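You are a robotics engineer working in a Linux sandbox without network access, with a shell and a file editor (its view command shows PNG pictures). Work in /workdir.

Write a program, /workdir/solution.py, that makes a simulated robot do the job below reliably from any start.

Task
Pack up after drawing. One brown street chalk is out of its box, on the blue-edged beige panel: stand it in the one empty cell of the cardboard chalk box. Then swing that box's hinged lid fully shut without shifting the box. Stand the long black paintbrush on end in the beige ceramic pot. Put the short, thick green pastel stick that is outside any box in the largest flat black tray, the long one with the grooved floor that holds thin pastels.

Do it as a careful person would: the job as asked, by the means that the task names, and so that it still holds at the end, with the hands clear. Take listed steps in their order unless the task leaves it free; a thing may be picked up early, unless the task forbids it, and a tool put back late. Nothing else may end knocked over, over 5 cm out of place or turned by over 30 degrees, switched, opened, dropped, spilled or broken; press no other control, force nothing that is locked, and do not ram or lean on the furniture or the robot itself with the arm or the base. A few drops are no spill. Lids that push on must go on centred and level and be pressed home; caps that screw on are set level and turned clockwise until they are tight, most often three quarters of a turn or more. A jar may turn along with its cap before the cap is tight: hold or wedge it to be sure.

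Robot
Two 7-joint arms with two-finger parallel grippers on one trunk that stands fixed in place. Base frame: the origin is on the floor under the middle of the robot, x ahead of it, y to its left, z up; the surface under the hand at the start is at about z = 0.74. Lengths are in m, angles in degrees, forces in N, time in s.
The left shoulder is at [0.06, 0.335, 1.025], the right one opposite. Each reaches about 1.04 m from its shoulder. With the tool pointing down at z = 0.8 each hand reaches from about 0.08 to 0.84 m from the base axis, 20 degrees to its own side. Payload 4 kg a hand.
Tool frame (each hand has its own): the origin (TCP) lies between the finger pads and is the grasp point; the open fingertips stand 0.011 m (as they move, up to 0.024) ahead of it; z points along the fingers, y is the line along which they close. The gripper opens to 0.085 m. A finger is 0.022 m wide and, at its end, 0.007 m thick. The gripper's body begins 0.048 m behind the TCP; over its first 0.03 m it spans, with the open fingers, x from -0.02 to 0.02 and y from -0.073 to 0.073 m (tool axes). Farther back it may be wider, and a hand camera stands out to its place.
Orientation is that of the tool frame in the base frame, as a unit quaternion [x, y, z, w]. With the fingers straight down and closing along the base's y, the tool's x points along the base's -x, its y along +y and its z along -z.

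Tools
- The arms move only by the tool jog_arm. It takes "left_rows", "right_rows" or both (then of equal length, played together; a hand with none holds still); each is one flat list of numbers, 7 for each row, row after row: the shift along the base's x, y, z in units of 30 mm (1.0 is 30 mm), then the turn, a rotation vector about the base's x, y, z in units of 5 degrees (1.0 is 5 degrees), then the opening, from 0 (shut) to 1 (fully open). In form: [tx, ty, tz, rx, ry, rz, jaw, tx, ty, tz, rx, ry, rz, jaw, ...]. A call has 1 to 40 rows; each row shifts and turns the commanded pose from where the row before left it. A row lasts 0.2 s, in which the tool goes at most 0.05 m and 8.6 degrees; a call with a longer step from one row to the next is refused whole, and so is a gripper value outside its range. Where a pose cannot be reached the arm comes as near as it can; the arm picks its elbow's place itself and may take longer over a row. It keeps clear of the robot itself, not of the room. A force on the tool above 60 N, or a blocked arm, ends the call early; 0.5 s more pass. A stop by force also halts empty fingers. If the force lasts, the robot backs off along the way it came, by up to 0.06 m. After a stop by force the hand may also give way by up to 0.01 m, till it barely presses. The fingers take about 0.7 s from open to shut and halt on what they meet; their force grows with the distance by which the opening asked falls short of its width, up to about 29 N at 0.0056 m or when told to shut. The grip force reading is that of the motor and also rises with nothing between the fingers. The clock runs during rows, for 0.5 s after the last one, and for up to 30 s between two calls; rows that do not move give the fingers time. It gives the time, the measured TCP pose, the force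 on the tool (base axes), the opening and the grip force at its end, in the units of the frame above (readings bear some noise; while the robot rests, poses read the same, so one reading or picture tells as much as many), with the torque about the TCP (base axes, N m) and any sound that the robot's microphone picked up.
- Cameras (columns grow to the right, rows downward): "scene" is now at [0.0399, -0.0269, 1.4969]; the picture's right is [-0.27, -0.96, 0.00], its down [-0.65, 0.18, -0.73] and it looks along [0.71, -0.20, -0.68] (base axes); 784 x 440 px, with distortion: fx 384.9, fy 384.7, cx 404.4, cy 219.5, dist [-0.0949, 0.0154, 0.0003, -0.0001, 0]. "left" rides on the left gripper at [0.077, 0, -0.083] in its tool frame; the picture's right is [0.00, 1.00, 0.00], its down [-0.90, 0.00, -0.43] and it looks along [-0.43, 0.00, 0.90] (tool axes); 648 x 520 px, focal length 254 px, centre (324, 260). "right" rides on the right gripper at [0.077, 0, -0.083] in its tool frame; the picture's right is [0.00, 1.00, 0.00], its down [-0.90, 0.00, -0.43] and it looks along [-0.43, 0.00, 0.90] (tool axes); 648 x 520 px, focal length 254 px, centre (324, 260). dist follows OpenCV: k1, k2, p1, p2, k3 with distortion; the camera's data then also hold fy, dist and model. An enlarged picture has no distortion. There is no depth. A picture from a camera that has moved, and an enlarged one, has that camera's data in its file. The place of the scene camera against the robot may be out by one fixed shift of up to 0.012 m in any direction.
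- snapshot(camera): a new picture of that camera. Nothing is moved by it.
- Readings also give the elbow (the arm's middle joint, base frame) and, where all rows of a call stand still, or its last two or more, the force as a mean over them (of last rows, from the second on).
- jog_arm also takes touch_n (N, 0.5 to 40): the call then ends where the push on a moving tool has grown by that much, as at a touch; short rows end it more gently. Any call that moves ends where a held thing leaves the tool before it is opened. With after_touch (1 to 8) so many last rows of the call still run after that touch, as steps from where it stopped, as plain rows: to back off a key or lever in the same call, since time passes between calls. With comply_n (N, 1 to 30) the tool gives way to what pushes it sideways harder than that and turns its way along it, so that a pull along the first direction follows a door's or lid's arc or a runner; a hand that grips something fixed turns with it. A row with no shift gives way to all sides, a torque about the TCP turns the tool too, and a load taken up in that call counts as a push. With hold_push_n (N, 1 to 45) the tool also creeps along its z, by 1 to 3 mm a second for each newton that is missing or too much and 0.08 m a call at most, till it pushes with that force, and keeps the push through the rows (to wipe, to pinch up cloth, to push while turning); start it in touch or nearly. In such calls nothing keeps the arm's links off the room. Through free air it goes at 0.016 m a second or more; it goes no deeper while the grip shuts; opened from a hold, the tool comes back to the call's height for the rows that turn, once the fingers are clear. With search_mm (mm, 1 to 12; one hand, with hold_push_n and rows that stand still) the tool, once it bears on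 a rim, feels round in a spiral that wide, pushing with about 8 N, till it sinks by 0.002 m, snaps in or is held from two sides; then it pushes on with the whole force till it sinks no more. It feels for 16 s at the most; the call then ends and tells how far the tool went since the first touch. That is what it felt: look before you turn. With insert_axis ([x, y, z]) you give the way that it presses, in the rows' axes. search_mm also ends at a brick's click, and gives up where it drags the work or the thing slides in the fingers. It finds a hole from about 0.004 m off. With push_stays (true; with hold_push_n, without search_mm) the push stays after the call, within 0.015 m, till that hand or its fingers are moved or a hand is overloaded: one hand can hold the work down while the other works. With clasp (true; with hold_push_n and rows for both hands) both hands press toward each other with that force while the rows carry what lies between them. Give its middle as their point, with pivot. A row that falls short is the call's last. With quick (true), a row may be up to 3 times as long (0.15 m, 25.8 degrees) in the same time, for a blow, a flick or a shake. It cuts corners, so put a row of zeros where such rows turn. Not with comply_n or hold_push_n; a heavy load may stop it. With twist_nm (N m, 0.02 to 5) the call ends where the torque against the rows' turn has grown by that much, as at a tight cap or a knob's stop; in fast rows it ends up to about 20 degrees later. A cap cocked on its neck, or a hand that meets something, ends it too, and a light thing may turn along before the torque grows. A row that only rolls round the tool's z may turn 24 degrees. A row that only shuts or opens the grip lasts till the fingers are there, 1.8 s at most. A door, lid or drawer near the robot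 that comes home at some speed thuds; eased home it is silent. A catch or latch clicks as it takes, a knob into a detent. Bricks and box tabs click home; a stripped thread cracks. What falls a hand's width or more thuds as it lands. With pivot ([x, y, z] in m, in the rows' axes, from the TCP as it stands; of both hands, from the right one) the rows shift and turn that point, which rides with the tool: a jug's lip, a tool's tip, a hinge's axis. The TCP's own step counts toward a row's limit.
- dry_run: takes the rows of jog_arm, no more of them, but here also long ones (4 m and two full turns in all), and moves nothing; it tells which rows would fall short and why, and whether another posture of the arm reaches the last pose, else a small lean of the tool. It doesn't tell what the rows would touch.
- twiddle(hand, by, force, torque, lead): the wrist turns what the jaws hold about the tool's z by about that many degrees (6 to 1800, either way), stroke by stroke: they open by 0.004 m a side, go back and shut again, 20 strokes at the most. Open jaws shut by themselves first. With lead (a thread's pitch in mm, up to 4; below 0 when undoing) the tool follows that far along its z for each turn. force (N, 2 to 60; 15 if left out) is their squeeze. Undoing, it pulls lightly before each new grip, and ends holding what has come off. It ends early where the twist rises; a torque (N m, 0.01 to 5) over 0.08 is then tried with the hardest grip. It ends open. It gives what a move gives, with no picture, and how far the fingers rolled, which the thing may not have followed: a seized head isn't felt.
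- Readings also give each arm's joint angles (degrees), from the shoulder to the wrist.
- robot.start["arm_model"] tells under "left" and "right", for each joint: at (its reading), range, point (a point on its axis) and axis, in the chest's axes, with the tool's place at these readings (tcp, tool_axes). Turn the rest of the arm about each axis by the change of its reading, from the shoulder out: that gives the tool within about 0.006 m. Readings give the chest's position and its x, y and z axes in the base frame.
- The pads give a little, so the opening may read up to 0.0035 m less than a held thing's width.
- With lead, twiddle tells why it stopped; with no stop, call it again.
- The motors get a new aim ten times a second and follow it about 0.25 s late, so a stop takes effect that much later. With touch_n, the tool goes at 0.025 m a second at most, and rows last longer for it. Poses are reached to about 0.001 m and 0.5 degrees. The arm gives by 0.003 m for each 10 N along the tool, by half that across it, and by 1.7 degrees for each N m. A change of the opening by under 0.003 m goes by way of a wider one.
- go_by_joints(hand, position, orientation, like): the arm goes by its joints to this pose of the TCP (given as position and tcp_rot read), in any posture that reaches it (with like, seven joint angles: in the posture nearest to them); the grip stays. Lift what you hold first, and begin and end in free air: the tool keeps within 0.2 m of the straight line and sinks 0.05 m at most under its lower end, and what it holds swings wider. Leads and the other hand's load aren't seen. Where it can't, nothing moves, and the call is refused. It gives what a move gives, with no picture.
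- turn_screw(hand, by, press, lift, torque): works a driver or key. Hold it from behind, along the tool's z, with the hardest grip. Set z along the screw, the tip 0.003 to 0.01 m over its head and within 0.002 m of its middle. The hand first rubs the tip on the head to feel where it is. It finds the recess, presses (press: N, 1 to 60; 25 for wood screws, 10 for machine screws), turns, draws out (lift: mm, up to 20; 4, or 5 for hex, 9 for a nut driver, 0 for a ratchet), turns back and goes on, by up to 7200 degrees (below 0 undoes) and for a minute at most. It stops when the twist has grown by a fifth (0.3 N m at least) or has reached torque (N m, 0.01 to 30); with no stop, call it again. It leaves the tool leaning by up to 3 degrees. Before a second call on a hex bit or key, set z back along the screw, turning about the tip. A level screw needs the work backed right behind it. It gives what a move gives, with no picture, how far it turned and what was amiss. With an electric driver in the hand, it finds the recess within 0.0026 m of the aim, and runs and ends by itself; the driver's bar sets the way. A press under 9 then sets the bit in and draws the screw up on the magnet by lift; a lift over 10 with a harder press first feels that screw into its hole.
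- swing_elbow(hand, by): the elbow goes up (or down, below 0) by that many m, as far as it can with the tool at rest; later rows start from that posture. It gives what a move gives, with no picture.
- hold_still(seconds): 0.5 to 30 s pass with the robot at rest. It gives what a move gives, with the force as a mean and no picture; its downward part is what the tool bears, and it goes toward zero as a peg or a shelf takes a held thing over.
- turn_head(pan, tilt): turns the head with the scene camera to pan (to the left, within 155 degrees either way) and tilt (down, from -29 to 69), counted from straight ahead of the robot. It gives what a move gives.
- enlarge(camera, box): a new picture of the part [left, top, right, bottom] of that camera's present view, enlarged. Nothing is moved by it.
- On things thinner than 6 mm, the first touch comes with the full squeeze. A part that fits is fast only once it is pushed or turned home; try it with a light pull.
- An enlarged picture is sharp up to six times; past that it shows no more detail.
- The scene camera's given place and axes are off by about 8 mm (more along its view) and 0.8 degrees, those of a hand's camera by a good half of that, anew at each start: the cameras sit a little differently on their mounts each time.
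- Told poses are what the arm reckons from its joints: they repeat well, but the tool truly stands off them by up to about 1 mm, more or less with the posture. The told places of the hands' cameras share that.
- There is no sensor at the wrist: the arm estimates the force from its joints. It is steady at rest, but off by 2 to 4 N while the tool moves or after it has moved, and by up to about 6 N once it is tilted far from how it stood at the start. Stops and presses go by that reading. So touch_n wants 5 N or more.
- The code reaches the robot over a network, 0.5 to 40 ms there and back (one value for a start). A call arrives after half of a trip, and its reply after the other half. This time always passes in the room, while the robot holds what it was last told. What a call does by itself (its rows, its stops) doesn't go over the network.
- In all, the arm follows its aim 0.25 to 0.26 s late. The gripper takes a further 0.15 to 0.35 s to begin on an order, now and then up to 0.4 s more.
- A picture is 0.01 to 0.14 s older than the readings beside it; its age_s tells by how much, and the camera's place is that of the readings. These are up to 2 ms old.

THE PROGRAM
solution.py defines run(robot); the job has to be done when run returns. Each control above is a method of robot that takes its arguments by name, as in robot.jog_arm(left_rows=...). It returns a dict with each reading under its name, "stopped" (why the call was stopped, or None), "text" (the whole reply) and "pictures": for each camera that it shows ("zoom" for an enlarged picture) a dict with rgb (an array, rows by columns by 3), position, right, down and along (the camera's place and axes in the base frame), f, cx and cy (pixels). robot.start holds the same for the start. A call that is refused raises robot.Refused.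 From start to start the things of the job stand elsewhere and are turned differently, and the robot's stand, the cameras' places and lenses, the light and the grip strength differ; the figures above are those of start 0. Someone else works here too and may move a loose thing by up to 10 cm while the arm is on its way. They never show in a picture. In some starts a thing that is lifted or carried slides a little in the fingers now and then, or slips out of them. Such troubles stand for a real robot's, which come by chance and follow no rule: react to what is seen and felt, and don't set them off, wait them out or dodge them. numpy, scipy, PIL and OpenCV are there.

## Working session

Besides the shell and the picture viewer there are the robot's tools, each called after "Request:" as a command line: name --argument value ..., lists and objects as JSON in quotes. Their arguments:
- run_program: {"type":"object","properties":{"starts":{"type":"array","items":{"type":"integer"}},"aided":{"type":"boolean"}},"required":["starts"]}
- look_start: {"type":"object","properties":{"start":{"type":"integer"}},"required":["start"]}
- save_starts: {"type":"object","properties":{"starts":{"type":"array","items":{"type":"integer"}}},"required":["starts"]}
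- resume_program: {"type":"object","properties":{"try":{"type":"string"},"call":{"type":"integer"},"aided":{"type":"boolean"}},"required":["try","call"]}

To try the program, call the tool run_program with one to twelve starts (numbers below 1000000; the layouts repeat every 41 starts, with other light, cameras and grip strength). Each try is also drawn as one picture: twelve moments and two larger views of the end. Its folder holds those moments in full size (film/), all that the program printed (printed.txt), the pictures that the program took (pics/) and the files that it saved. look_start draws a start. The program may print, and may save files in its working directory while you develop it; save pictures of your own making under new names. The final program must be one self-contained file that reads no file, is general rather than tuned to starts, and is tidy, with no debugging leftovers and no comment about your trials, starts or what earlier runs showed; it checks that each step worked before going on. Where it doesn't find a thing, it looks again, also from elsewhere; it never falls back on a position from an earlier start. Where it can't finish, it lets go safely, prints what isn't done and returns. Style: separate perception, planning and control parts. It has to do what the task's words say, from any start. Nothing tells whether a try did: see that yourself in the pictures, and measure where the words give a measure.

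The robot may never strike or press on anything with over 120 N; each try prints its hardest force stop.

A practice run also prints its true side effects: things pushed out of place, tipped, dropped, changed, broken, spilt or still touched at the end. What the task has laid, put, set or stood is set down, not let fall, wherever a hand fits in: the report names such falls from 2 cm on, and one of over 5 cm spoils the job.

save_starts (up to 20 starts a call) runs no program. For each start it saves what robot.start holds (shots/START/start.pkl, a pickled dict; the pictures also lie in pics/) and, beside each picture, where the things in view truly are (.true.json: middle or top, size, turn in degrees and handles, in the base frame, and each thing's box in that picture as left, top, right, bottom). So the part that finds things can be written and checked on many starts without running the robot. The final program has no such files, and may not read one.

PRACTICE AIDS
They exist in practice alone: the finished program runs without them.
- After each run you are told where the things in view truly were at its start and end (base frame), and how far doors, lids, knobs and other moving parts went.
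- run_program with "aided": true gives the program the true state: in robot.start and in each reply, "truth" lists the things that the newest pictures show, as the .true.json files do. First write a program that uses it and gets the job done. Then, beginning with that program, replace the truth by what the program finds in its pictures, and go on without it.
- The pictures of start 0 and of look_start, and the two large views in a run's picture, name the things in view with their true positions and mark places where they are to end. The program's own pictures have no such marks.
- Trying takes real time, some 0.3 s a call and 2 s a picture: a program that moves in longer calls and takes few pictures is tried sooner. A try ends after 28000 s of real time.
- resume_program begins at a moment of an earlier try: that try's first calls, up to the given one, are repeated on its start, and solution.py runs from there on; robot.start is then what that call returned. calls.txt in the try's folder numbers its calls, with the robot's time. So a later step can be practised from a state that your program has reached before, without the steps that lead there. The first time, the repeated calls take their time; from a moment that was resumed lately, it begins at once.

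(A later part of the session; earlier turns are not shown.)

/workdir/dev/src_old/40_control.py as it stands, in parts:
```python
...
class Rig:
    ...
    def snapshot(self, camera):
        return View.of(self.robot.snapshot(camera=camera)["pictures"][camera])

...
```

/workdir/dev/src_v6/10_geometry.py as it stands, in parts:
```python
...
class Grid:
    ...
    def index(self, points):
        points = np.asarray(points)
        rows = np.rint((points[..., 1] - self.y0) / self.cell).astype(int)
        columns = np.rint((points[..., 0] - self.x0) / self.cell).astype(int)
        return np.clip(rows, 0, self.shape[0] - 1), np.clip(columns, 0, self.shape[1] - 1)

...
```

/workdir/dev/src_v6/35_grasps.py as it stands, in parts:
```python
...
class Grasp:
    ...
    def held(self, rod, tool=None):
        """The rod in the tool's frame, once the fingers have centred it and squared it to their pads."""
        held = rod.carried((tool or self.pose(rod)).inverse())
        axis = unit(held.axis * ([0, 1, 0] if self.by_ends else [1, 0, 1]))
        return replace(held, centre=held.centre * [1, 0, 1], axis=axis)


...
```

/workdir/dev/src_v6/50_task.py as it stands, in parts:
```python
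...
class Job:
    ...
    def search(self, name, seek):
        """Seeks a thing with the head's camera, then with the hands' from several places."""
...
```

View /tmp/m.png

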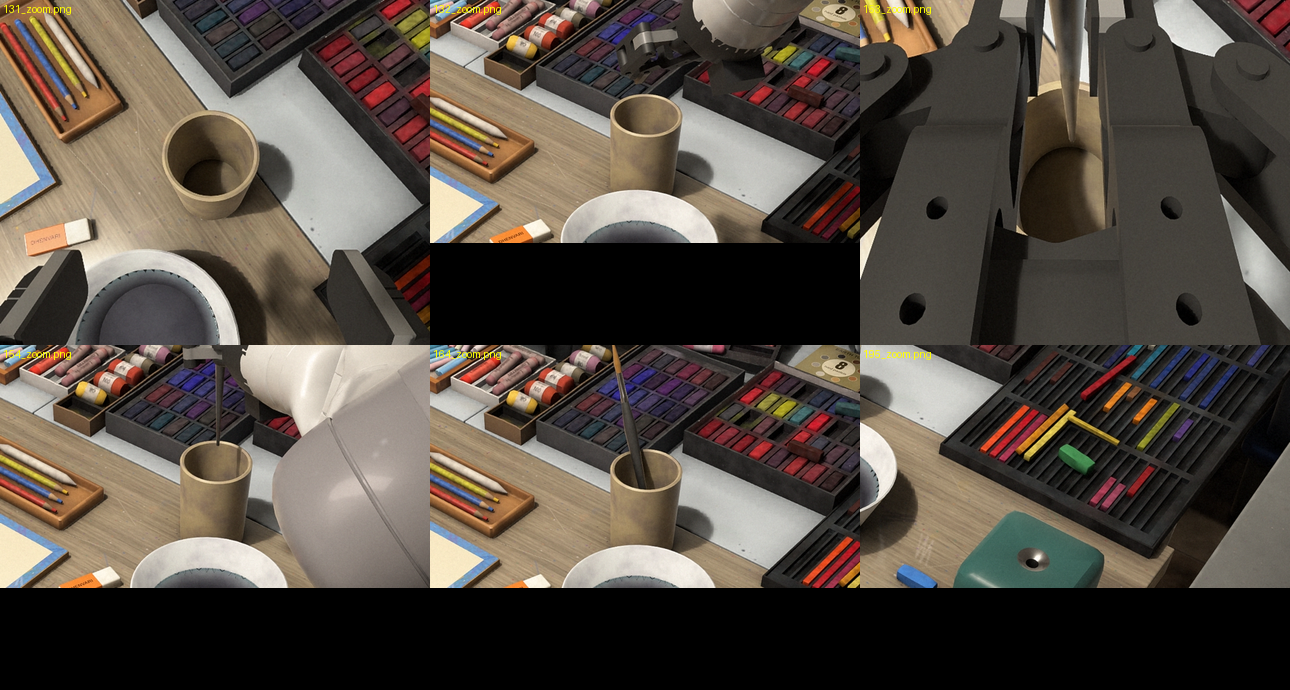

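Request:
run_program --starts '[446,447,448,449,450,451,452,453,454,455,456,457]'

```text
start 446: the program ran to its end; ended at 353 s after 177 calls; force stops 0; side effects: none; picture: runs/070_start446/film.png
truly, at the start (base frame, m): street chalk middle [0.969, 0.212, 0.761], turned -135.0 degrees; empty cell of the chalk box top [0.641, 0.178, 0.743], turned -135.0 degrees; chalk box lid middle [0.7, 0.078, 0.875], turned to 101.0 degrees (shut 0.0, open 112.0); bristle brush middle [0.679, -0.099, 0.746], turned -132.0 degrees; pencil pot middle [0.962, -0.104, 0.788], turned 126.0 degrees; soft half stick middle [0.571, 0.19, 0.747], turned 7.0 degrees; slotted pastel tray top [0.938, -0.541, 0.752], turned -135.0 degrees; electric pencil sharpener middle [0.601, -0.297, 0.801], turned -135.0 degrees; street chalk middle [0.579, 0.116, 0.778], turned -149.0 degrees; street chalk middle [0.6, 0.136, 0.778], turned -149.0 degrees; shavings tray middle [0.592, -0.288, 0.765], turned -135.0 degrees; street chalk middle [0.621, 0.157, 0.778], turned -149.0 degrees; street chalk middle [0.599, 0.096, 0.778], turned -149.0 degrees; street chalk middle [0.62, 0.116, 0.778], turned -149.0 degrees; street chalk middle [0.639, 0.056, 0.778], turned -149.0 degrees; street chalk middle [0.619, 0.076, 0.778], turned -149.0 degrees
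truly, at the end (base frame, m): street chalk middle [0.642, 0.179, 0.778], turned -81.0 degrees; chalk box lid middle [0.649, 0.129, 0.816], turned to -0.0 degrees (shut 0.0, open 112.0); bristle brush middle [0.99, -0.096, 0.854], turned 17.0 degrees; pencil pot middle [0.962, -0.104, 0.788], turned 126.0 degrees; soft half stick middle [0.824, -0.427, 0.759], turned 1.0 degrees; slotted pastel tray top [0.938, -0.541, 0.752], turned -135.0 degrees
truly, parts that move: chalk box lid turns from 0 (shut) to 112 (open) degrees: 101 at the start, -0 to 101.1 on the way, -0 at the end; fixative spray trigger turns from 0 (shut) to 20 (open) degrees: -0 at the start, -0 to -0 on the way, -0 at the end

start 447: the program ran to its end; ended at 344 s after 166 calls; force stops 0; side effects: none; picture: runs/070_start447/film.png
truly, at the start (base frame, m): street chalk middle [0.969, 0.212, 0.761], turned -135.0 degrees; empty cell of the chalk box top [0.641, 0.178, 0.743], turned -135.0 degrees; chalk box lid middle [0.7, 0.078, 0.875], turned to 101.0 degrees (shut 0.0, open 112.0); bristle brush middle [0.679, -0.099, 0.746], turned -132.0 degrees; pencil pot middle [0.998, -0.129, 0.788], turned 56.0 degrees; soft half stick middle [0.455, 0.085, 0.747], turned -76.0 degrees; slotted pastel tray top [0.938, -0.541, 0.752], turned -135.0 degrees; electric pencil sharpener middle [0.601, -0.297, 0.801], turned -135.0 degrees; shavings tray middle [0.592, -0.288, 0.765], turned -135.0 degrees; soft half stick middle [0.686, -0.233, 0.747], turned -135.0 degrees; sanding paddle middle [0.659, -0.037, 0.743], turned -132.0 degrees; street chalk middle [0.579, 0.116, 0.778], turned -149.0 degrees; street chalk middle [0.6, 0.136, 0.778], turned -149.0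 degrees; street chalk middle [0.621, 0.157, 0.778], turned -149.0 degrees; street chalk middle [0.599, 0.096, 0.778], turned -149.0 degrees; street chalk middle [0.639, 0.056, 0.778], turned -149.0 degrees
truly, at the end (base frame, m): street chalk middle [0.641, 0.179, 0.778], turned -71.0 degrees; chalk box lid middle [0.649, 0.129, 0.816], turned to -0.0 degrees (shut 0.0, open 112.0); bristle brush middle [1.026, -0.123, 0.854], turned 11.0 degrees; pencil pot middle [0.998, -0.129, 0.788], turned 56.0 degrees; soft half stick middle [0.823, -0.429, 0.759], turned -149.0 degrees; slotted pastel tray top [0.938, -0.541, 0.752], turned -135.0 degrees
truly, parts that move: chalk box lid turns from 0 (shut) to 112 (open) degrees: 101 at the start, -0 to 101.1 on the way, -0 at the end; fixative spray trigger turns from 0 (shut) to 20 (open) degrees: -0 at the start, -0 to -0 on the way, -0 at the end

start 448: the program ran to its end; ended at 326 s after 158 calls; force stops 0; side effects: none; picture: runs/070_start448/film.png
truly, at the start (base frame, m): street chalk middle [0.969, 0.212, 0.761], turned -135.0 degrees; empty cell of the chalk box top [0.641, 0.178, 0.743], turned -135.0 degrees; chalk box lid middle [0.7, 0.078, 0.875], turned to 101.0 degrees (shut 0.0, open 112.0); bristle brush middle [0.679, -0.099, 0.746], turned -132.0 degrees; pencil pot middle [0.989, -0.124, 0.788], turned -130.0 degrees; soft half stick middle [0.508, -0.101, 0.747], turned 28.0 degrees; slotted pastel tray top [0.938, -0.541, 0.752], turned -135.0 degrees; electric pencil sharpener middle [0.601, -0.297, 0.801], turned -135.0 degrees; street chalk middle [0.579, 0.116, 0.778], turned -149.0 degrees; street chalk middle [0.6, 0.137, 0.778], turned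 -149.0 degrees; street chalk middle [0.599, 0.096, 0.778], turned -149.0 degrees; street chalk middle [0.621, 0.157, 0.778], turned -149.0 degrees; street chalk middle [0.62, 0.117, 0.778], turned -149.0 degrees; shavings tray middle [0.592, -0.288, 0.765], turned -135.0 degrees; street chalk middle [0.619, 0.076, 0.778], turned -149.0 degrees; street chalk middle [0.641, 0.137, 0.778], turned -149.0 degrees
truly, at the end (base frame, m): street chalk middle [0.641, 0.179, 0.778], turned -86.0 degrees; chalk box lid middle [0.649, 0.129, 0.816], turned to -0.0 degrees (shut 0.0, open 112.0); bristle brush middle [1.016, -0.116, 0.854], turned 17.0 degrees; pencil pot middle [0.989, -0.124, 0.788], turned -130.0 degrees; soft half stick middle [0.819, -0.426, 0.759], turned 30.0 degrees; slotted pastel tray top [0.938, -0.541, 0.752], turned -135.0 degrees
truly, parts that move: chalk box lid turns from 0 (shut) to 112 (open) degrees: 101 at the start, -0 to 101.1 on the way, -0 at the end; fixative spray trigger turns from 0 (shut) to 20 (open) degrees: -0 at the start, -0 to -0 on the way, -0 at the end

start 449: the program ran to its end; ended at 335 s after 170 calls; force stops 0; side effects: none; picture: runs/070_start449/film.png
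truly, at the start (base frame, m): street chalk middle [0.969, 0.212, 0.761], turned -135.0 degrees; empty cell of the chalk box top [0.641, 0.178, 0.743], turned -135.0 degrees; chalk box lid middle [0.7, 0.078, 0.875], turned to 101.0 degrees (shut 0.0, open 112.0); bristle brush middle [0.659, -0.12, 0.746], turned -142.0 degrees; pencil pot middle [0.989, -0.248, 0.788], turned 4.0 degrees; soft half stick middle [0.581, 0.029, 0.747], turned 138.0 degrees; slotted pastel tray top [0.938, -0.541, 0.752], turned -135.0 degrees; electric pencil sharpener middle [0.601, -0.297, 0.801], turned -135.0 degrees; shavings tray middle [0.592, -0.288, 0.765], turned -135.0 degrees; street chalk middle [0.579, 0.116, 0.778], turned -149.0 degrees; street chalk middle [0.6, 0.137, 0.778], turned -149.0 degrees; street chalk middle [0.599, 0.096, 0.778], turned -149.0 degrees; soft half stick middle [0.686, -0.233, 0.747], turned -135.0 degrees
truly, at the end (base frame, m): street chalk middle [0.641, 0.177, 0.778], turned -82.0 degrees; chalk box lid middle [0.649, 0.129, 0.816], turned to -0.0 degrees (shut 0.0, open 112.0); bristle brush middle [1.018, -0.243, 0.854], turned 8.0 degrees; pencil pot middle [0.989, -0.248, 0.788], turned 4.0 degrees; soft half stick middle [0.819, -0.426, 0.759], turned 105.0 degrees; slotted pastel tray top [0.938, -0.541, 0.752], turned -135.0 degrees
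truly, parts that move: chalk box lid turns from 0 (shut) to 112 (open) degrees: 101 at the start, -0 to 101 on the way, -0 at the end; fixative spray trigger turns from 0 (shut) to 20 (open) degrees: -0 at the start, -0 to -0 on the way, -0 at the end

start 450: the program ran to its end; ended at 376 s after 189 calls; force stops 0; side effects: none; picture: runs/070_start450/film.png
truly, at the start (base frame, m): street chalk middle [0.969, 0.212, 0.761], turned -135.0 degrees; empty cell of the chalk box top [0.641, 0.178, 0.743], turned -135.0 degrees; chalk box lid middle [0.7, 0.078, 0.875], turned to 101.0 degrees (shut 0.0, open 112.0); bristle brush middle [0.679, -0.099, 0.746], turned -132.0 degrees; pencil pot middle [0.974, -0.128, 0.788], turned 149.0 degrees; soft half stick middle [0.494, -0.121, 0.747], turned 148.0 degrees
truly, at the end (base frame, m): street chalk middle [0.641, 0.177, 0.778], turned -82.0 degrees; chalk box lid middle [0.649, 0.129, 0.816], turned to -0.0 degrees (shut 0.0, open 112.0); bristle brush middle [1.001, -0.124, 0.854], turned 12.0 degrees; pencil pot middle [0.974, -0.128, 0.788], turned 149.0 degrees; soft half stick middle [0.826, -0.43, 0.759], turned 31.0 degrees; slotted pastel tray top [0.938, -0.541, 0.752], turned -135.0 degrees
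truly, parts that move: chalk box lid turns from 0 (shut) to 112 (open) degrees: 101 at the start, -0 to 101.1 on the way, -0 at the end; fixative spray trigger turns from 0 (shut) to 20 (open) degrees: -0 at the start, -0 to -0 on the way, -0 at the end

start 451: the program ran to its end; ended at 367 s after 180 calls; force stops 0; side effects: none; picture: runs/070_start451/film.png
truly, at the start (base frame, m): street chalk middle [0.969, 0.212, 0.761], turned -135.0 degrees; empty cell of the chalk box top [0.641, 0.178, 0.743], turned -135.0 degrees; chalk box lid middle [0.7, 0.078, 0.875], turned to 101.0 degrees (shut 0.0, open 112.0); bristle brush middle [0.677, -0.121, 0.746], turned -127.0 degrees; pencil pot middle [0.945, -0.206, 0.788], turned 56.0 degrees; soft half stick middle [0.479, -0.095, 0.747], turned -171.0 degrees; slotted pastel tray top [0.938, -0.541, 0.752], turned -135.0 degrees; electric pencil sharpener middle [0.601, -0.297, 0.801], turned -135.0 degrees; shavings tray middle [0.592, -0.288, 0.765], turned -135.0 degrees; street chalk middle [0.639, 0.056, 0.778], turned -149.0 degrees; street chalk middle [0.619, 0.076, 0.778], turned -149.0 degrees; sanding paddle middle [0.659, -0.037, 0.743], turned -132.0 degrees; street chalk middle [0.599, 0.096, 0.778], turned -149.0 degrees; soft half stick middle [0.686, -0.233, 0.747], turned -135.0 degrees; street chalk middle [0.579, 0.116, 0.778], turned -149.0 degrees; street chalk middle [0.6, 0.137, 0.778], turned -149.0 degrees
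truly, at the end (base frame, m): street chalk middle [0.641, 0.179, 0.778], turned -84.0 degrees; chalk box lid middle [0.649, 0.129, 0.816], turned to -0.0 degrees (shut 0.0, open 112.0); bristle brush middle [0.973, -0.202, 0.854], turned 12.0 degrees; pencil pot middle [0.945, -0.206, 0.788], turned 56.0 degrees; soft half stick middle [0.821, -0.427, 0.759], turned -179.0 degrees; slotted pastel tray top [0.938, -0.541, 0.752], turned -135.0 degrees
truly, parts that move: chalk box lid turns from 0 (shut) to 112 (open) degrees: 101 at the start, -0 to 101.1 on the way, -0 at the end; fixative spray trigger turns from 0 (shut) to 20 (open) degrees: -0 at the start, -0 to -0 on the way, -0 at the end

start 452: the program ran to its end; ended at 416 s after 221 calls; force stops 0; side effects: none; picture: runs/070_start452/film.png
truly, at the start (base frame, m): street chalk middle [0.969, 0.212, 0.761], turned -135.0 degrees; empty cell of the chalk box top [0.641, 0.178, 0.743], turned -135.0 degrees; chalk box lid middle [0.7, 0.078, 0.875], turned to 101.0 degrees (shut 0.0, open 112.0); bristle brush middle [0.679, -0.099, 0.746], turned -132.0 degrees; pencil pot middle [0.986, -0.129, 0.788], turned -78.0 degrees; soft half stick middle [0.559, 0.181, 0.747], turned 80.0 degrees; slotted pastel tray top [0.938, -0.541, 0.752], turned -135.0 degrees; electric pencil sharpener middle [0.601, -0.297, 0.801], turned -135.0 degrees; shavings tray middle [0.592, -0.288, 0.765], turned -135.0 degrees; street chalk middle [0.579, 0.116, 0.778], turned -149.0 degrees; street chalk middle [0.6, 0.137, 0.778], turned -149.0 degrees; street chalk middle [0.621, 0.157, 0.778], turned -149.0 degrees; street chalk middle [0.599, 0.096, 0.778], turned -149.0 degrees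; street chalk middle [0.62, 0.117, 0.778], turned -149.0 degrees; street chalk middle [0.641, 0.137, 0.778], turned -149.0 degrees; street chalk middle [0.662, 0.199, 0.778], turned -149.0 degrees
truly, at the end (base frame, m): street chalk middle [0.641, 0.178, 0.778], turned -68.0 degrees; chalk box lid middle [0.649, 0.129, 0.816], turned to -0.0 degrees (shut 0.0, open 112.0); bristle brush middle [1.015, -0.129, 0.854], turned -8.0 degrees; pencil pot middle [0.986, -0.129, 0.788], turned -78.0 degrees; soft half stick middle [0.821, -0.426, 0.759], turned 67.0 degrees; slotted pastel tray top [0.938, -0.541, 0.752], turned -135.0 degrees
truly, parts that move: chalk box lid turns from 0 (shut) to 112 (open) degrees: 101 at the start, -0 to 101.1 on the way, -0 at the end; fixative spray trigger turns from 0 (shut) to 20 (open) degrees: -0 at the start, -0 to -0 on the way, -0 at the end

start 453: the program ran to its end; ended at 367 s after 181 calls; force stops 0; side effects: none; picture: runs/070_start453/film.png
truly, at the start (base frame, m): street chalk middle [0.969, 0.212, 0.761], turned -135.0 degrees; empty cell of the chalk box top [0.641, 0.178, 0.743], turned -135.0 degrees; chalk box lid middle [0.7, 0.078, 0.875], turned to 101.0 degrees (shut 0.0, open 112.0); bristle brush middle [0.718, -0.09, 0.746], turned -133.0 degrees; pencil pot middle [0.966, -0.211, 0.788], turned 9.0 degrees; soft half stick middle [0.482, -0.132, 0.747], turned -78.0 degrees; slotted pastel tray top [0.938, -0.541, 0.752], turned -135.0 degrees; street chalk middle [0.579, 0.116, 0.778], turned -149.0 degrees; street chalk middle [0.6, 0.137, 0.778], turned -149.0 degrees; street chalk middle [0.599, 0.096, 0.778], turned -149.0 degrees; street chalk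 middle [0.621, 0.157, 0.778], turned -149.0 degrees; street chalk middle [0.62, 0.117, 0.778], turned -149.0 degrees; street chalk middle [0.619, 0.076, 0.778], turned -149.0 degrees; street chalk middle [0.641, 0.137, 0.778], turned -149.0 degrees; street chalk middle [0.64, 0.097, 0.779], turned -149.0 degrees; street chalk middle [0.661, 0.158, 0.778], turned -149.0 degrees
truly, at the end (base frame, m): street chalk middle [0.641, 0.177, 0.778], turned -87.0 degrees; chalk box lid middle [0.649, 0.129, 0.816], turned to -0.0 degrees (shut 0.0, open 112.0); bristle brush middle [0.995, -0.206, 0.854], turned 9.0 degrees; pencil pot middle [0.966, -0.211, 0.788], turned 9.0 degrees; soft half stick middle [0.822, -0.428, 0.759], turned -150.0 degrees; slotted pastel tray top [0.938, -0.541, 0.752], turned -135.0 degrees
truly, parts that move: chalk box lid turns from 0 (shut) to 112 (open) degrees: 101 at the start, -0 to 101 on the way, -0 at the end; fixative spray trigger turns from 0 (shut) to 20 (open) degrees: -0 at the start, -0 to -0 on the way, -0 at the end

start 454: the program ran to its end; ended at 346 s after 175 calls; force stops 0; side effects: none; picture: runs/070_start454/film.png
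truly, at the start (base frame, m): street chalk middle [1.004, 0.177, 0.761], turned -135.0 degrees; empty cell of the chalk box top [0.677, 0.143, 0.743], turned -135.0 degrees; chalk box lid middle [0.735, 0.043, 0.875], turned to 101.0 degrees (shut 0.0, open 112.0); bristle brush middle [0.714, -0.134, 0.746], turned -132.0 degrees; pencil pot middle [0.974, -0.132, 0.788], turned -135.0 degrees; soft half stick middle [0.499, -0.122, 0.747], turned 136.0 degrees; electric pencil sharpener middle [0.636, -0.332, 0.801], turned -135.0 degrees; shavings tray middle [0.627, -0.323, 0.765], turned -135.0 degrees
truly, at the end (base frame, m): street chalk middle [0.676, 0.143, 0.778], turned -83.0 degrees; empty cell of the chalk box top [0.677, 0.143, 0.743], turned -135.0 degrees; chalk box lid middle [0.684, 0.093, 0.816], turned to -0.0 degrees (shut 0.0, open 112.0); bristle brush middle [1.0, -0.123, 0.839], turned 24.0 degrees; pencil pot middle [0.974, -0.132, 0.788], turned -135.0 degrees; soft half stick middle [0.855, -0.463, 0.759], turned 0.0 degrees; slotted pastel tray top [0.974, -0.576, 0.752], turned -135.0 degrees
truly, parts that move: chalk box lid turns from 0 (shut) to 112 (open) degrees: 101 at the start, -0 to 101 on the way, -0 at the end; fixative spray trigger turns from 0 (shut) to 20 (open) degrees: -0 at the start, -0 to -0 on the way, -0 at the end

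start 455: the program ran to its end; ended at 327 s after 165 calls; force stops 0; side effects: none; picture: runs/070_start455/film.png
truly, at the start (base frame, m): street chalk middle [0.969, 0.212, 0.761], turned -135.0 degrees; empty cell of the chalk box top [0.641, 0.178, 0.743], turned -135.0 degrees; chalk box lid middle [0.7, 0.078, 0.875], turned to 101.0 degrees (shut 0.0, open 112.0); bristle brush middle [0.518, -0.082, 0.746], turned 44.0 degrees; pencil pot middle [0.916, -0.235, 0.788], turned 133.0 degrees; soft half stick middle [0.505, 0.024, 0.747], turned -168.0 degrees; slotted pastel tray top [0.938, -0.541, 0.752], turned -135.0 degrees; street chalk middle [0.6, 0.137, 0.778], turned -149.0 degrees; street chalk middle [0.579, 0.116, 0.778], turned -149.0 degrees; street chalk middle [0.621, 0.157, 0.778], turned -149.0 degrees; street chalk middle [0.62, 0.117, 0.778], turned -149.0 degrees; street chalk middle [0.599, 0.096, 0.778], turned -149.0 degrees; street chalk middle [0.662, 0.199, 0.778], turned -149.0 degrees; street chalk middle [0.641, 0.137, 0.778], turned -149.0 degrees; street chalk middle [0.661, 0.158, 0.778], turned -149.0 degrees; electric pencil sharpener middle [0.601, -0.297, 0.801], turned -135.0 degrees
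truly, at the end (base frame, m): street chalk middle [0.641, 0.177, 0.778], turned -86.0 degrees; chalk box lid middle [0.649, 0.129, 0.816], turned to -0.0 degrees (shut 0.0, open 112.0); bristle brush middle [0.945, -0.231, 0.854], turned 7.0 degrees; pencil pot middle [0.916, -0.235, 0.788], turned 133.0 degrees; soft half stick middle [0.821, -0.426, 0.759], turned -165.0 degrees; slotted pastel tray top [0.938, -0.541, 0.752], turned -135.0 degrees
truly, parts that move: chalk box lid turns from 0 (shut) to 112 (open) degrees: 101 at the start, -0 to 101.1 on the way, -0 at the end; fixative spray trigger turns from 0 (shut) to 20 (open) degrees: -0 at the start, -0 to -0 on the way, -0 at the end

start 456: the program ran to its end; ended at 332 s after 168 calls; force stops 0; side effects: none; picture: runs/070_start456/film.png
truly, at the start (base frame, m): street chalk middle [0.969, 0.212, 0.761], turned -135.0 degrees; empty cell of the chalk box top [0.641, 0.178, 0.743], turned -135.0 degrees; chalk box lid middle [0.7, 0.078, 0.875], turned to 101.0 degrees (shut 0.0, open 112.0); bristle brush middle [0.679, -0.099, 0.746], turned -132.0 degrees; pencil pot middle [1.012, -0.259, 0.788], turned 170.0 degrees; soft half stick middle [0.552, -0.018, 0.747], turned -102.0 degrees; slotted pastel tray top [0.938, -0.541, 0.752], turned -135.0 degrees; street chalk middle [0.579, 0.116, 0.778], turned -149.0 degrees; street chalk middle [0.6, 0.137, 0.778], turned -149.0 degrees; electric pencil sharpener middle [0.601, -0.297, 0.801], turned -135.0 degrees; street chalk middle [0.599, 0.096, 0.778], turned -149.0 degrees; street chalk middle [0.621, 0.157, 0.778], turned -149.0 degrees; street chalk middle [0.62, 0.117, 0.778], turned -149.0 degrees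; street chalk middle [0.641, 0.137, 0.778], turned -149.0 degrees; street chalk middle [0.619, 0.076, 0.778], turned -149.0 degrees; street chalk middle [0.64, 0.097, 0.779], turned -149.0 degrees
truly, at the end (base frame, m): street chalk middle [0.643, 0.179, 0.778], turned -82.0 degrees; chalk box lid middle [0.649, 0.129, 0.816], turned to -0.0 degrees (shut 0.0, open 112.0); bristle brush middle [1.04, -0.257, 0.854], turned 6.0 degrees; pencil pot middle [1.012, -0.259, 0.788], turned 170.0 degrees; soft half stick middle [0.823, -0.429, 0.759], turned -149.0 degrees; slotted pastel tray top [0.938, -0.541, 0.752], turned -135.0 degrees
truly, parts that move: chalk box lid turns from 0 (shut) to 112 (open) degrees: 101 at the start, -0 to 101.1 on the way, -0 at the end; fixative spray trigger turns from 0 (shut) to 20 (open) degrees: -0 at the start, -0 to -0 on the way, -0 at the end

start 457: the program ran to its end; ended at 345 s after 166 calls; force stops 0; side effects: none; picture: runs/070_start457/film.png
truly, at the start (base frame, m): street chalk middle [0.969, 0.212, 0.761], turned -135.0 degrees; empty cell of the chalk box top [0.641, 0.178, 0.743], turned -135.0 degrees; chalk box lid middle [0.7, 0.078, 0.875], turned to 101.0 degrees (shut 0.0, open 112.0); bristle brush middle [0.679, -0.099, 0.746], turned -132.0 degrees; pencil pot middle [1.009, -0.241, 0.788], turned 158.0 degrees; soft half stick middle [0.549, -0.146, 0.747], turned -150.0 degrees; slotted pastel tray top [0.938, -0.541, 0.752], turned -135.0 degrees; electric pencil sharpener middle [0.601, -0.297, 0.801], turned -135.0 degrees; shavings tray middle [0.592, -0.288, 0.765], turned -135.0 degrees; soft half stick middle [0.686, -0.233, 0.747], turned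 -135.0 degrees; sanding paddle middle [0.659, -0.037, 0.743], turned -132.0 degrees; street chalk middle [0.639, 0.056, 0.778], turned -149.0 degrees; street chalk middle [0.619, 0.076, 0.778], turned -149.0 degrees
truly, at the end (base frame, m): street chalk middle [0.642, 0.18, 0.778], turned -69.0 degrees; chalk box lid middle [0.649, 0.129, 0.816], turned to -0.0 degrees (shut 0.0, open 112.0); bristle brush middle [1.038, -0.239, 0.854], turned 5.0 degrees; pencil pot middle [1.009, -0.241, 0.788], turned 158.0 degrees; soft half stick middle [0.823, -0.427, 0.759], turned -133.0 degrees; slotted pastel tray top [0.938, -0.541, 0.752], turned -136.0 degrees
truly, parts that move: chalk box lid turns from 0 (shut) to 112 (open) degrees: 101 at the start, -0 to 101.1 on the way, -0 at the end; fixative spray trigger turns from 0 (shut) to 20 (open) degrees: -0 at the start, -0 to -0 on the way, -0 at the end
```

```bash
cd /workdir; for r in 070_start454 069_start435; do python3 - <<E
L=[l.split() for l in open('/workdir/runs/$r/calls.txt')]
print(' '.join(f"{l[0]}{l[3][:3]}{float(l[1])-float(p[1]):.1f}" for p,l in zip(L[-50:],L[-49:-28])))
E
done
cat > solution.py <<'E'
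import numpy as np
from scipy.spatial.transform import Rotation
def run(robot):
    def show(tag,s):
        T=robot.snapshot(camera='scene')['truth']
        b=[t for t in T if 'brush' in t['name']]; p=[t for t in T if t['name']=='pencil pot']
        print(tag,s['t'],s['stopped'],s['right_position'],s['right_width'],s['right_ft_force'],[(t['centre'],t['tilt'],t['yaw'],t.get('foot_top_z')) for t in b],[t['centre'] for t in p])
    s=robot.start; show('start',s)
    s=robot.jog_arm(right_rows=[0,0,0,0,0,0,(s['right_width']+0.012)/0.085]*4); show('open',s); w=s['right_width']
    s=robot.hold_still(seconds=1); show('wait',s)
    z=Rotation.from_quat(s['right_tcp_rot']).as_matrix()[:,2]
    s=robot.jog_arm(right_rows=[*(-z*0.08/6/0.03).tolist(),0,0,0,w/0.085]*6); show('back',s)
    s=robot.hold_still(seconds=3); show('wait',s)
E
```

```text
127jog3.0 128hol1.0 129sna0.0 130jog3.0 131jog1.2 132jog8.7 133jog0.9 134hol1.1 135enl0.0 136enl0.3 137jog0.9 138jog4.7 139jog2.6 140jog1.7 141jog1.8 142jog1.8 143go_6.2 144sna0.0 145enl1.0 146sna0.1 147enl1.5
117sna0.0 118jog3.0 119hol1.0 120sna0.0 121jog3.1 122jog1.2 123jog8.7 124jog2.9 125hol1.0 126enl0.0 127enl0.2 128jog0.9 129jog4.8 130jog3.2 131jog1.9 132jog1.7 133jog1.6 134go_6.7 135sna0.0 136enl1.0 137sna0.1
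```

Request:
resume_program --try "070_start454" --call 139 --aided true

```text
start 454: the program ran to its end; ended at 297 s after 9 calls; force stops 0; side effects: none; picture: runs/071_start454/film.png
truly, at the start (base frame, m): street chalk middle [1.004, 0.177, 0.761], turned -135.0 degrees; empty cell of the chalk box top [0.677, 0.143, 0.743], turned -135.0 degrees; chalk box lid middle [0.735, 0.043, 0.875], turned to 101.0 degrees (shut 0.0, open 112.0); bristle brush middle [0.714, -0.134, 0.746], turned -132.0 degrees; pencil pot middle [0.974, -0.132, 0.788], turned -135.0 degrees; soft half stick middle [0.499, -0.122, 0.747], turned 136.0 degrees; electric pencil sharpener middle [0.636, -0.332, 0.801], turned -135.0 degrees; shavings tray middle [0.627, -0.323, 0.765], turned -135.0 degrees
truly, at the end (base frame, m): street chalk middle [0.676, 0.143, 0.778], turned -83.0 degrees; empty cell of the chalk box top [0.677, 0.143, 0.743], turned -135.0 degrees; chalk box lid middle [0.684, 0.093, 0.816], turned to -0.0 degrees (shut 0.0, open 112.0); bristle brush middle [1.002, -0.121, 0.852], turned 26.0 degrees; pencil pot middle [0.974, -0.132, 0.788], turned -135.0 degrees; soft half stick middle [0.499, -0.122, 0.747], turned 136.0 degrees; water bowl middle [0.834, -0.191, 0.771], turned -135.0 degrees; eraser middle [0.909, -0.081, 0.746], turned -65.0 degrees; soft half stick middle [0.826, -0.003, 0.747], turned -125.0 degrees; soft half stick middle [0.721, -0.269, 0.747], turned -135.0 degrees; sanding paddle middle [0.694, -0.072, 0.743], turned -132.0 degrees; blunt pastel pencil middle [1.083, 0.0, 0.749], turned -135.0 degrees; blunt pastel pencil middle [1.094, -0.012, 0.749], turned -135.0 degrees; square pastel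 middle [1.129, -0.23, 0.757], turned -44.0 degrees; blunt pastel pencil middle [1.105, -0.023, 0.749], turned -135.0 degrees; pencil tray middle [1.098, -0.016, 0.748], turned -135.0 degrees
truly, parts that move: chalk box lid turns from 0 (shut) to 112 (open) degrees: 101 at the start, -0 to 101 on the way, -0 at the end; fixative spray trigger turns from 0 (shut) to 20 (open) degrees: -0 at the start, -0 to -0 on the way, -0 at the end
start 288.3 None [0.9802, -0.1292, 0.8756] 0.0125 [-0.8, -1.2, 2.6] [([0.997, -0.125, 0.854], 83, 18.0, [0.744, 0.964])] [[0.974, -0.132, 0.788]]
open 290.1 None [0.9793, -0.1291, 0.8715] 0.0248 [-1.1, -1.5, -0.9] [([1.002, -0.121, 0.852], 77, 26.0, [0.743, 0.961])] [[0.974, -0.132, 0.788]]
wait 291.6 None [0.9793, -0.1291, 0.8715] 0.0248 [-1.2, -1.5, -0.9] [([1.002, -0.121, 0.852], 77, 26.0, [0.743, 0.961])] [[0.974, -0.132, 0.788]]
back 293.6 None [0.9062, -0.1458, 0.8983] 0.0248 [0.0, -1.2, 0.1] [([1.002, -0.121, 0.852], 77, 26.0, [0.743, 0.961])] [[0.974, -0.132, 0.788]]
wait 297.1 None [0.9062, -0.1456, 0.8978] 0.0248 [0.3, -1.1, 0.3] [([1.002, -0.121, 0.852], 77, 26.0, [0.743, 0.961])] [[0.974, -0.132, 0.788]]
```

Request:
resume_program --try "069_start435" --call 130 --aided true

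```text
start 435: the program ran to its end; ended at 297 s after 9 calls; force stops 0; side effects: none; picture: runs/072_start435/film.png
truly, at the start (base frame, m): street chalk middle [0.969, 0.212, 0.761], turned -135.0 degrees; empty cell of the chalk box top [0.641, 0.178, 0.743], turned -135.0 degrees; chalk box lid middle [0.7, 0.078, 0.875], turned to 101.0 degrees (shut 0.0, open 112.0); bristle brush middle [0.679, -0.099, 0.746], turned -132.0 degrees; pencil pot middle [0.949, -0.184, 0.788], turned 41.0 degrees; soft half stick middle [0.59, -0.005, 0.747], turned -99.0 degrees; slotted pastel tray top [0.938, -0.541, 0.752], turned -135.0 degrees; electric pencil sharpener middle [0.601, -0.297, 0.801], turned -135.0 degrees; shavings tray middle [0.592, -0.288, 0.765], turned -135.0 degrees; street chalk middle [0.579, 0.116, 0.778], turned -149.0 degrees; street chalk middle [0.639, 0.056, 0.778], turned -149.0 degrees; street chalk middle [0.619, 0.076, 0.778], turned -149.0 degrees; street chalk middle [0.599, 0.096, 0.778], turned -149.0 degrees; sanding paddle middle [0.659, -0.037, 0.743], turned -132.0 degrees
truly, at the end (base frame, m): street chalk middle [0.642, 0.179, 0.778], turned -83.0 degrees; empty cell of the chalk box top [0.642, 0.178, 0.743], turned -135.0 degrees; chalk box lid middle [0.649, 0.129, 0.816], turned to -0.0 degrees (shut 0.0, open 112.0); bristle brush middle [0.976, -0.176, 0.839], turned 18.0 degrees; pencil pot middle [0.949, -0.184, 0.788], turned 41.0 degrees; soft half stick middle [0.59, -0.005, 0.747], turned -99.0 degrees; slotted pastel tray top [0.938, -0.541, 0.752], turned -135.0 degrees; water bowl middle [0.799, -0.155, 0.771], turned -135.0 degrees; eraser middle [0.873, -0.046,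 0.746], turned -65.0 degrees; hard pastel middle [0.883, -0.372, 0.751], turned -45.0 degrees; hard pastel middle [0.875, -0.379, 0.751], turned -45.0 degrees; hard pastel middle [0.866, -0.387, 0.751], turned -45.0 degrees; soft half stick middle [0.686, -0.233, 0.747], turned -135.0 degrees; square pastel middle [1.093, -0.195, 0.757], turned -44.0 degrees; hard pastel middle [0.874, -0.408, 0.757], turned 132.0 degrees; hard pastel middle [0.864, -0.414, 0.756], turned 133.0 degrees
truly, parts that move: chalk box lid turns from 0 (shut) to 112 (open) degrees: 101 at the start, -0 to 101.1 on the way, -0 at the end; fixative spray trigger turns from 0 (shut) to 20 (open) degrees: -0 at the start, -0 to -0 on the way, -0 at the end
start 288.1 stopped in row 11 (right hand): the force on the tool changed by as much as was asked; the commanded pose now lies on the row's line, as far along as the tool got [0.9559, -0.1806, 0.8796] 0.0124 [3.2, -1.6, -0.8] [([0.973, -0.179, 0.854], 83, 16.0, [0.744, 0.964])] [[0.949, -0.184, 0.788]]
open 289.9 None [0.955, -0.1815, 0.8787] 0.0251 [2.0, -1.0, -1.7] [([0.976, -0.176, 0.839], 59, 18.0, [0.743, 0.936])] [[0.949, -0.184, 0.788]]
wait 291.4 None [0.955, -0.1815, 0.8785] 0.0251 [0.9, -1.5, -1.8] [([0.976, -0.176, 0.839], 59, 18.0, [0.743, 0.936])] [[0.949, -0.184, 0.788]]
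back 293.2 None [0.8799, -0.1941, 0.9066] 0.0251 [2.3, -2.4, -0.7] [([0.976, -0.176, 0.839], 59, 18.0, [0.743, 0.936])] [[0.949, -0.184, 0.788]]
wait 296.7 None [0.8803, -0.1945, 0.9063] 0.0251 [0.8, -2.3, -1.5] [([0.976, -0.176, 0.839], 59, 18.0, [0.743, 0.936])] [[0.949, -0.184, 0.788]]
```

```bash
cd /workdir/runs; python3 - <<'E'
import re,glob,numpy as np
for f in sorted(glob.glob('0[3-6]*/log.txt')):
    if int(f[:3])<42: continue
    L=open(f).read().split('\n'); pot=None; hov=None; g=None; held=None; mp=None; out=None
    for i,l in enumerate(L):
        m=re.search(r'TRUE pencil pot \[(.*?)\]',l)
        if m and pot is None: pot=np.array(eval(m[1]))
        m=re.search(r'TRUE bristle brush \[(.*?)\] (\S+) (\S+) *(tool\[(.*?)\])?',l)
        if m:
            c=np.array(eval(m[1]))
            if c[2]>0.93 and m[5]: hov=(c,float(m[2]),float(m[3]),np.array(m[5].split(),float))
            if 0.82<c[2]<0.87 and hov and out is None: out=(c,float(m[3]),mp.copy(),held)
        m=re.search(r'pot_near -> \[(.*?)\]',l)
        if m: mp=np.array(m[1].split(),float)
        m=re.search(r'measure_held_brush -> Held\(\[(.*?)\] pitch(\S+)',l)
        if m: held=(np.array(m[1].split(),float)*1000,float(m[2]))
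        m=re.search(r'guarded False miss \[.*?\] at \[(.*?)\]',l)
        if m and hov and out is None: g=np.array(m[1].split(),float)
        if 'brush_at_pot -> True' in l: mp0=mp.copy()
    if out:
        u=(out[0]-pot)[:2]; r=np.linalg.norm(u); u/=r
        print(f[:12],'pot err along %.1f across %.1f'%((mp0-pot)[:2]@u*1000,np.cross(np.r_[u,0],mp0-pot)[2]*1000),'held err',(held[0]-hov[3]).round(1),'tilt hover',hov[2],'end',out[1],'r %.1f'%(r*1000))
E
```

```text
042_start212 pot err along 1.1 across 0.9 held err [ 1.8 -0.1  0.6] tilt hover 85.0 end 82.0 r 29.2
042_start213 pot err along 3.1 across 0.6 held err [ 1.8 -0.8  0.4] tilt hover 85.0 end 84.0 r 28.3
042_start214 pot err along 1.0 across -0.2 held err [ 0.6 -0.3  0.7] tilt hover 85.0 end 82.0 r 28.4
042_start215 pot err along -0.3 across -1.0 held err [-0.2  1.5  0.3] tilt hover 85.0 end 82.0 r 27.9
042_start216 pot err along 1.0 across -2.0 held err [-0.7  0.2  0.4] tilt hover 85.0 end 83.0 r 29.0
042_start217 pot err along 1.0 across -0.1 held err [ 1.  -0.6  0.1] tilt hover 85.0 end 82.0 r 29.1
042_start218 pot err along 1.1 across 0.9 held err [ 0.4 -0.2  0.7] tilt hover 85.0 end 83.0 r 28.1
042_start219 pot err along 0.0 across -1.0 held err [0.1 0.  0.8] tilt hover 85.0 end 81.0 r 29.0
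042_start220 pot err along 0.1 across 1.0 held err [ 0.3 -0.1  0.8] tilt hover 85.0 end 81.0 r 29.3
042_start221 pot err along 0.0 across 0.0 held err [0.2 1.  0.6] tilt hover 86.0 end 80.0 r 28.4
042_start222 pot err along -0.7 across 1.2 held err [-1.1 -0.5 -0.6] tilt hover 83.0 end 81.0 r 29.1
042_start223 pot err along 2.0 across -0.3 held err [-0.1 -0.5  1.1] tilt hover 86.0 end 81.0 r 29.4
044_start224 pot err along 2.0 across -0.4 held err [-2.4  0.4  1.4] tilt hover 83.0 end 82.0 r 28.4
044_start225 pot err along -0.8 across 1.2 held err [1.2 0.  0.5] tilt hover 85.0 end 81.0 r 28.6
044_start227 pot err along 1.0 across -0.1 held err [-0.1 -0.3  1. ] tilt hover 85.0 end 83.0 r 29.2
044_start228 pot err along 1.1 across -3.0 held err [1.1 2.5 1.4] tilt hover 85.0 end 82.0 r 28.0
044_start229 pot err along 0.5 across 1.9 held err [ 0.1 -1.2  1. ] tilt hover 85.0 end 81.0 r 28.9
044_start230 pot err along 0.2 across 1.0 held err [ 0.5 -0.1 -0.2] tilt hover 84.0 end 81.0 r 28.6
044_start231 pot err along -0.9 across -1.1 held err [-8.6 -0.6  3.3] tilt hover 83.0 end 82.0 r 28.1
044_start232 pot err along 1.2 across 0.8 held err [-0.7 -0.2  2.5] tilt hover 83.0 end 81.0 r 29.6
044_start233 pot err along 1.1 across 0.9 held err [ 0.5 -0.5  0.2] tilt hover 85.0 end 82.0 r 28.2
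044_start234 pot err along 0.9 across -1.1 held err [ 0.5 -0.   0.8] tilt hover 85.0 end 82.0 r 28.1
044_start235 pot err along 2.0 across -0.1 held err [-1.1  0.1  1.8] tilt hover 92.0 end 95.0 r 30.1
047_start317 pot err along 1.9 across -2.1 held err [1.1 1.  0.8] tilt hover 85.0 end 81.0 r 29.0
048_start317 pot err along 2.0 across -1.1 held err [1.4 0.3 0.5] tilt hover 85.0 end 81.0 r 29.0
057_start367 pot err along 1.2 across -0.8 held err [0.1 0.4 0.4] tilt hover 87.0 end 88.0 r 29.6
060_start418 pot err along -1.1 across -0.9 held err [-0.6  0.7 -0.9] tilt hover 90.0 end 98.0 r 31.3
061_start418 pot err along -0.1 across -1.0 held err [-1.   0.2  1.1] tilt hover 85.0 end 81.0 r 29.2
062_start367 pot err along 0.9 across -1.1 held err [0.3 2.5 1.1] tilt hover 86.0 end 83.0 r 30.1
063_start410 pot err along 1.0 across -0.1 held err [-0.2 -0.5  0.5] tilt hover 88.0 end 88.0 r 29.2
064_start413 pot err along 1.0 across -0.2 held err [-1.1  0.1  2.4] tilt hover 86.0 end 83.0 r 28.6
065_start326 pot err along 2.1 across 0.6 held err [0.7 0.2 0.3] tilt hover 86.0 end 84.0 r 29.4
067_start423 pot err along -1.0 across 0.0 held err [0.3 0.3 0.4] tilt hover 85.0 end 79.0 r 29.0
```

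```bash
cd /workdir; cat > solution.py <<'E'
import numpy as np
from scipy.spatial.transform import Rotation
def run(robot):
    s=robot.start; z=Rotation.from_quat(s['right_tcp_rot']).as_matrix()[:,2]; u=z*[1,1,0]/np.linalg.norm(z[:2]); v=np.cross([0,0,1],u); p0=np.array(s['right_position'])
    def show(tag,s):
        T=robot.snapshot(camera='scene')['truth']
        b=[t for t in T if 'brush' in t['name']][0]; p=np.array([t for t in T if t['name']=='pencil pot'][0]['centre'])
        c=np.array(b['centre'])-p; d=np.array(s['right_position'])-p0; dip=np.degrees(np.arcsin(-Rotation.from_quat(s['right_tcp_rot']).as_matrix()[2,2]))
        print(tag,'stop' if s['stopped'] else '',f"tool {d@u*1000:.1f} {d@v*1000:.1f} {d[2]*1000:.1f} dip {dip:.1f} fz {s['right_ft_force'][2]} brush {c@u*1000:.0f} {c@v*1000:.0f} tilt {b['tilt']} yaw {b['yaw']} z {b['foot_top_z']} pot {p[:2]}")
        return b
    def go(d,n,jaw=0,**k): return robot.jog_arm(right_rows=[*(np.array(d)/n/0.03).tolist(),0,0,0,jaw]*n,**k)
    show('hover',s)
    s=go(u*0.0169+[0,0,-0.102],21,touch_n=8); b=show('low',s)
    for k in range(4):
        s=go([0,0,-0.003],2); b=show('down',s)
E
```

```text
(no output)
```

Request:
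resume_program --try "069_start435" --call 128 --aided true

```text
start 435: the program ran to its end; ended at 289 s after 11 calls; force stops 0; side effects: brush is still touched; picture: runs/073_start435/film.png
truly, at the start (base frame, m): street chalk middle [0.969, 0.212, 0.761], turned -135.0 degrees; empty cell of the chalk box top [0.641, 0.178, 0.743], turned -135.0 degrees; chalk box lid middle [0.7, 0.078, 0.875], turned to 101.0 degrees (shut 0.0, open 112.0); bristle brush middle [0.679, -0.099, 0.746], turned -132.0 degrees; pencil pot middle [0.949, -0.184, 0.788], turned 41.0 degrees; soft half stick middle [0.59, -0.005, 0.747], turned -99.0 degrees; slotted pastel tray top [0.938, -0.541, 0.752], turned -135.0 degrees; electric pencil sharpener middle [0.601, -0.297, 0.801], turned -135.0 degrees; shavings tray middle [0.592, -0.288, 0.765], turned -135.0 degrees; street chalk middle [0.579, 0.116, 0.778], turned -149.0 degrees; street chalk middle [0.639, 0.056, 0.778], turned -149.0 degrees; street chalk middle [0.619, 0.076, 0.778], turned -149.0 degrees; street chalk middle [0.599, 0.096, 0.778], turned -149.0 degrees; sanding paddle middle [0.659, -0.037, 0.743], turned -132.0 degrees
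truly, at the end (base frame, m): street chalk middle [0.642, 0.179, 0.778], turned -83.0 degrees; empty cell of the chalk box top [0.642, 0.178, 0.743], turned -135.0 degrees; chalk box lid middle [0.649, 0.129, 0.816], turned to -0.0 degrees (shut 0.0, open 112.0); bristle brush middle [0.974, -0.179, 0.854], turned 9.0 degrees; pencil pot middle [0.949, -0.184, 0.788], turned 41.0 degrees; soft half stick middle [0.59, -0.005, 0.747], turned -99.0 degrees; slotted pastel tray top [0.938, -0.541, 0.752], turned -135.0 degrees; square pastel middle [1.093, -0.195, 0.757], turned -44.0 degrees; square pastel middle [1.107, -0.181, 0.757], turned -45.0 degrees; water bowl middle [0.799, -0.155, 0.771], turned -135.0 degrees; square pastel middle [1.12, -0.166, 0.757], turned -44.0 degrees; eraser middle [0.873, -0.046, 0.746], turned -65.0 degrees; square pastel middle [1.125, -0.226, 0.757], turned -43.0 degrees; square pastel middle [1.134, -0.152, 0.757], turned -43.0 degrees; square pastel middle [1.139, -0.212, 0.757], turned -43.0 degrees; square pastel middle [1.088, -0.325, 0.757], turned -45.0 degrees
truly, parts that move: chalk box lid turns from 0 (shut) to 112 (open) degrees: 101 at the start, -0 to 101.1 on the way, -0 at the end; fixative spray trigger turns from 0 (shut) to 20 (open) degrees: -0 at the start, -0 to -0 on the way, -0 at the end
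hover  tool 0.0 0.0 0.0 dip 20.1 fz -0.5 brush 8 1 tilt 84 yaw 8.0 z [0.853, 1.073] pot [ 0.949 -0.184]
low  tool 16.1 -1.1 -103.3 dip 20.1 fz -0.6 brush 25 1 tilt 84 yaw 8.0 z [0.75, 0.97] pot [ 0.949 -0.184]
down  tool 16.1 -1.2 -106.3 dip 20.1 fz -1.3 brush 24 -0 tilt 84 yaw 8.0 z [0.747, 0.967] pot [ 0.949 -0.184]
down  tool 16.3 -1.2 -109.1 dip 20.0 fz -1.5 brush 25 -0 tilt 84 yaw 8.0 z [0.744, 0.964] pot [ 0.949 -0.184]
down  tool 16.5 -1.2 -109.5 dip 19.9 fz 0.5 brush 25 -0 tilt 84 yaw 8.0 z [0.744, 0.964] pot [ 0.949 -0.184]
down  tool 17.7 -1.2 -109.5 dip 19.7 fz 2.3 brush 25 1 tilt 84 yaw 9.0 z [0.744, 0.964] pot [ 0.949 -0.184]
```

```bash
cd /workdir; python3 - <<'E'
s=open('solution.py').read()
s=s[:s.index("    s=go(u*0.0169")]+'''    s=go(u*0.0239+[0,0,-0.102],21,touch_n=8); b=show('low',s)
    s=go([0,0,-0.016],11,touch_n=5); b=show('down',s)
    w=(s['right_width']+0.012)/0.085
    s=go([0,0,0],4,w); show('open',s)
    s=go(-z*0.08,6,w); show('back',s)
'''
s=s.replace("pot {p[:2]}","pot {p} {[t for t in T if t['name']=='pencil pot'][0]['tilt']}")
open('solution.py','w').write(s)
E
```

```text
(no output)
```

Request:
resume_program --try "069_start435" --call 128 --aided true

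```text
start 435: the program ran to its end; ended at 291 s after 9 calls; force stops 0; side effects: none; picture: runs/074_start435/film.png
truly, at the start (base frame, m): street chalk middle [0.969, 0.212, 0.761], turned -135.0 degrees; empty cell of the chalk box top [0.641, 0.178, 0.743], turned -135.0 degrees; chalk box lid middle [0.7, 0.078, 0.875], turned to 101.0 degrees (shut 0.0, open 112.0); bristle brush middle [0.679, -0.099, 0.746], turned -132.0 degrees; pencil pot middle [0.949, -0.184, 0.788], turned 41.0 degrees; soft half stick middle [0.59, -0.005, 0.747], turned -99.0 degrees; slotted pastel tray top [0.938, -0.541, 0.752], turned -135.0 degrees; electric pencil sharpener middle [0.601, -0.297, 0.801], turned -135.0 degrees; shavings tray middle [0.592, -0.288, 0.765], turned -135.0 degrees; street chalk middle [0.579, 0.116, 0.778], turned -149.0 degrees; street chalk middle [0.639, 0.056, 0.778], turned -149.0 degrees; street chalk middle [0.619, 0.076, 0.778], turned -149.0 degrees; street chalk middle [0.599, 0.096, 0.778], turned -149.0 degrees; sanding paddle middle [0.659, -0.037, 0.743], turned -132.0 degrees
truly, at the end (base frame, m): chalk box lid middle [0.649, 0.129, 0.816], turned to -0.0 degrees (shut 0.0, open 112.0); bristle brush middle [0.98, -0.177, 0.854], turned 8.0 degrees; pencil pot middle [0.952, -0.181, 0.788], turned 37.0 degrees; soft half stick middle [0.59, -0.005, 0.747], turned -99.0 degrees; slotted pastel tray top [0.938, -0.541, 0.752], turned -135.0 degrees; water bowl middle [0.799, -0.155, 0.771], turned -135.0 degrees; eraser middle [0.873, -0.046, 0.746], turned -65.0 degrees; hard pastel middle [0.883, -0.372, 0.751], turned -45.0 degrees; hard pastel middle [0.875, -0.379, 0.751], turned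 -45.0 degrees; hard pastel middle [0.866, -0.387, 0.751], turned -45.0 degrees; square pastel middle [1.093, -0.195, 0.757], turned -44.0 degrees; soft half stick middle [0.686, -0.233, 0.747], turned -135.0 degrees; hard pastel middle [0.874, -0.408, 0.757], turned 132.0 degrees; square pastel middle [1.107, -0.181, 0.757], turned -45.0 degrees; square pastel middle [1.12, -0.166, 0.757], turned -44.0 degrees; square pastel middle [1.055, -0.358, 0.757], turned -44.0 degrees
truly, parts that move: chalk box lid turns from 0 (shut) to 112 (open) degrees: 101 at the start, -0 to 101 on the way, -0 at the end
hover  tool 0.0 0.0 0.0 dip 20.1 fz -0.5 brush 8 1 tilt 84 yaw 8.0 z [0.853, 1.073] pot [ 0.949 -0.184  0.788] 0
low  tool 22.6 -0.6 -103.4 dip 20.0 fz -0.3 brush 29 -1 tilt 84 yaw 8.0 z [0.75, 0.97] pot [ 0.951 -0.182  0.788] 0
down stop tool 23.5 -0.2 -109.6 dip 19.6 fz -1.3 brush 28 -2 tilt 84 yaw 9.0 z [0.744, 0.964] pot [ 0.952 -0.181  0.788] 0
open  tool 23.5 -0.2 -109.3 dip 20.1 fz -1.9 brush 28 -1 tilt 83 yaw 8.0 z [0.744, 0.964] pot [ 0.952 -0.181  0.788] 0
back  tool -51.9 -0.2 -81.6 dip 20.1 fz -2.5 brush 28 -1 tilt 83 yaw 8.0 z [0.744, 0.964] pot [ 0.952 -0.181  0.788] 0
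```

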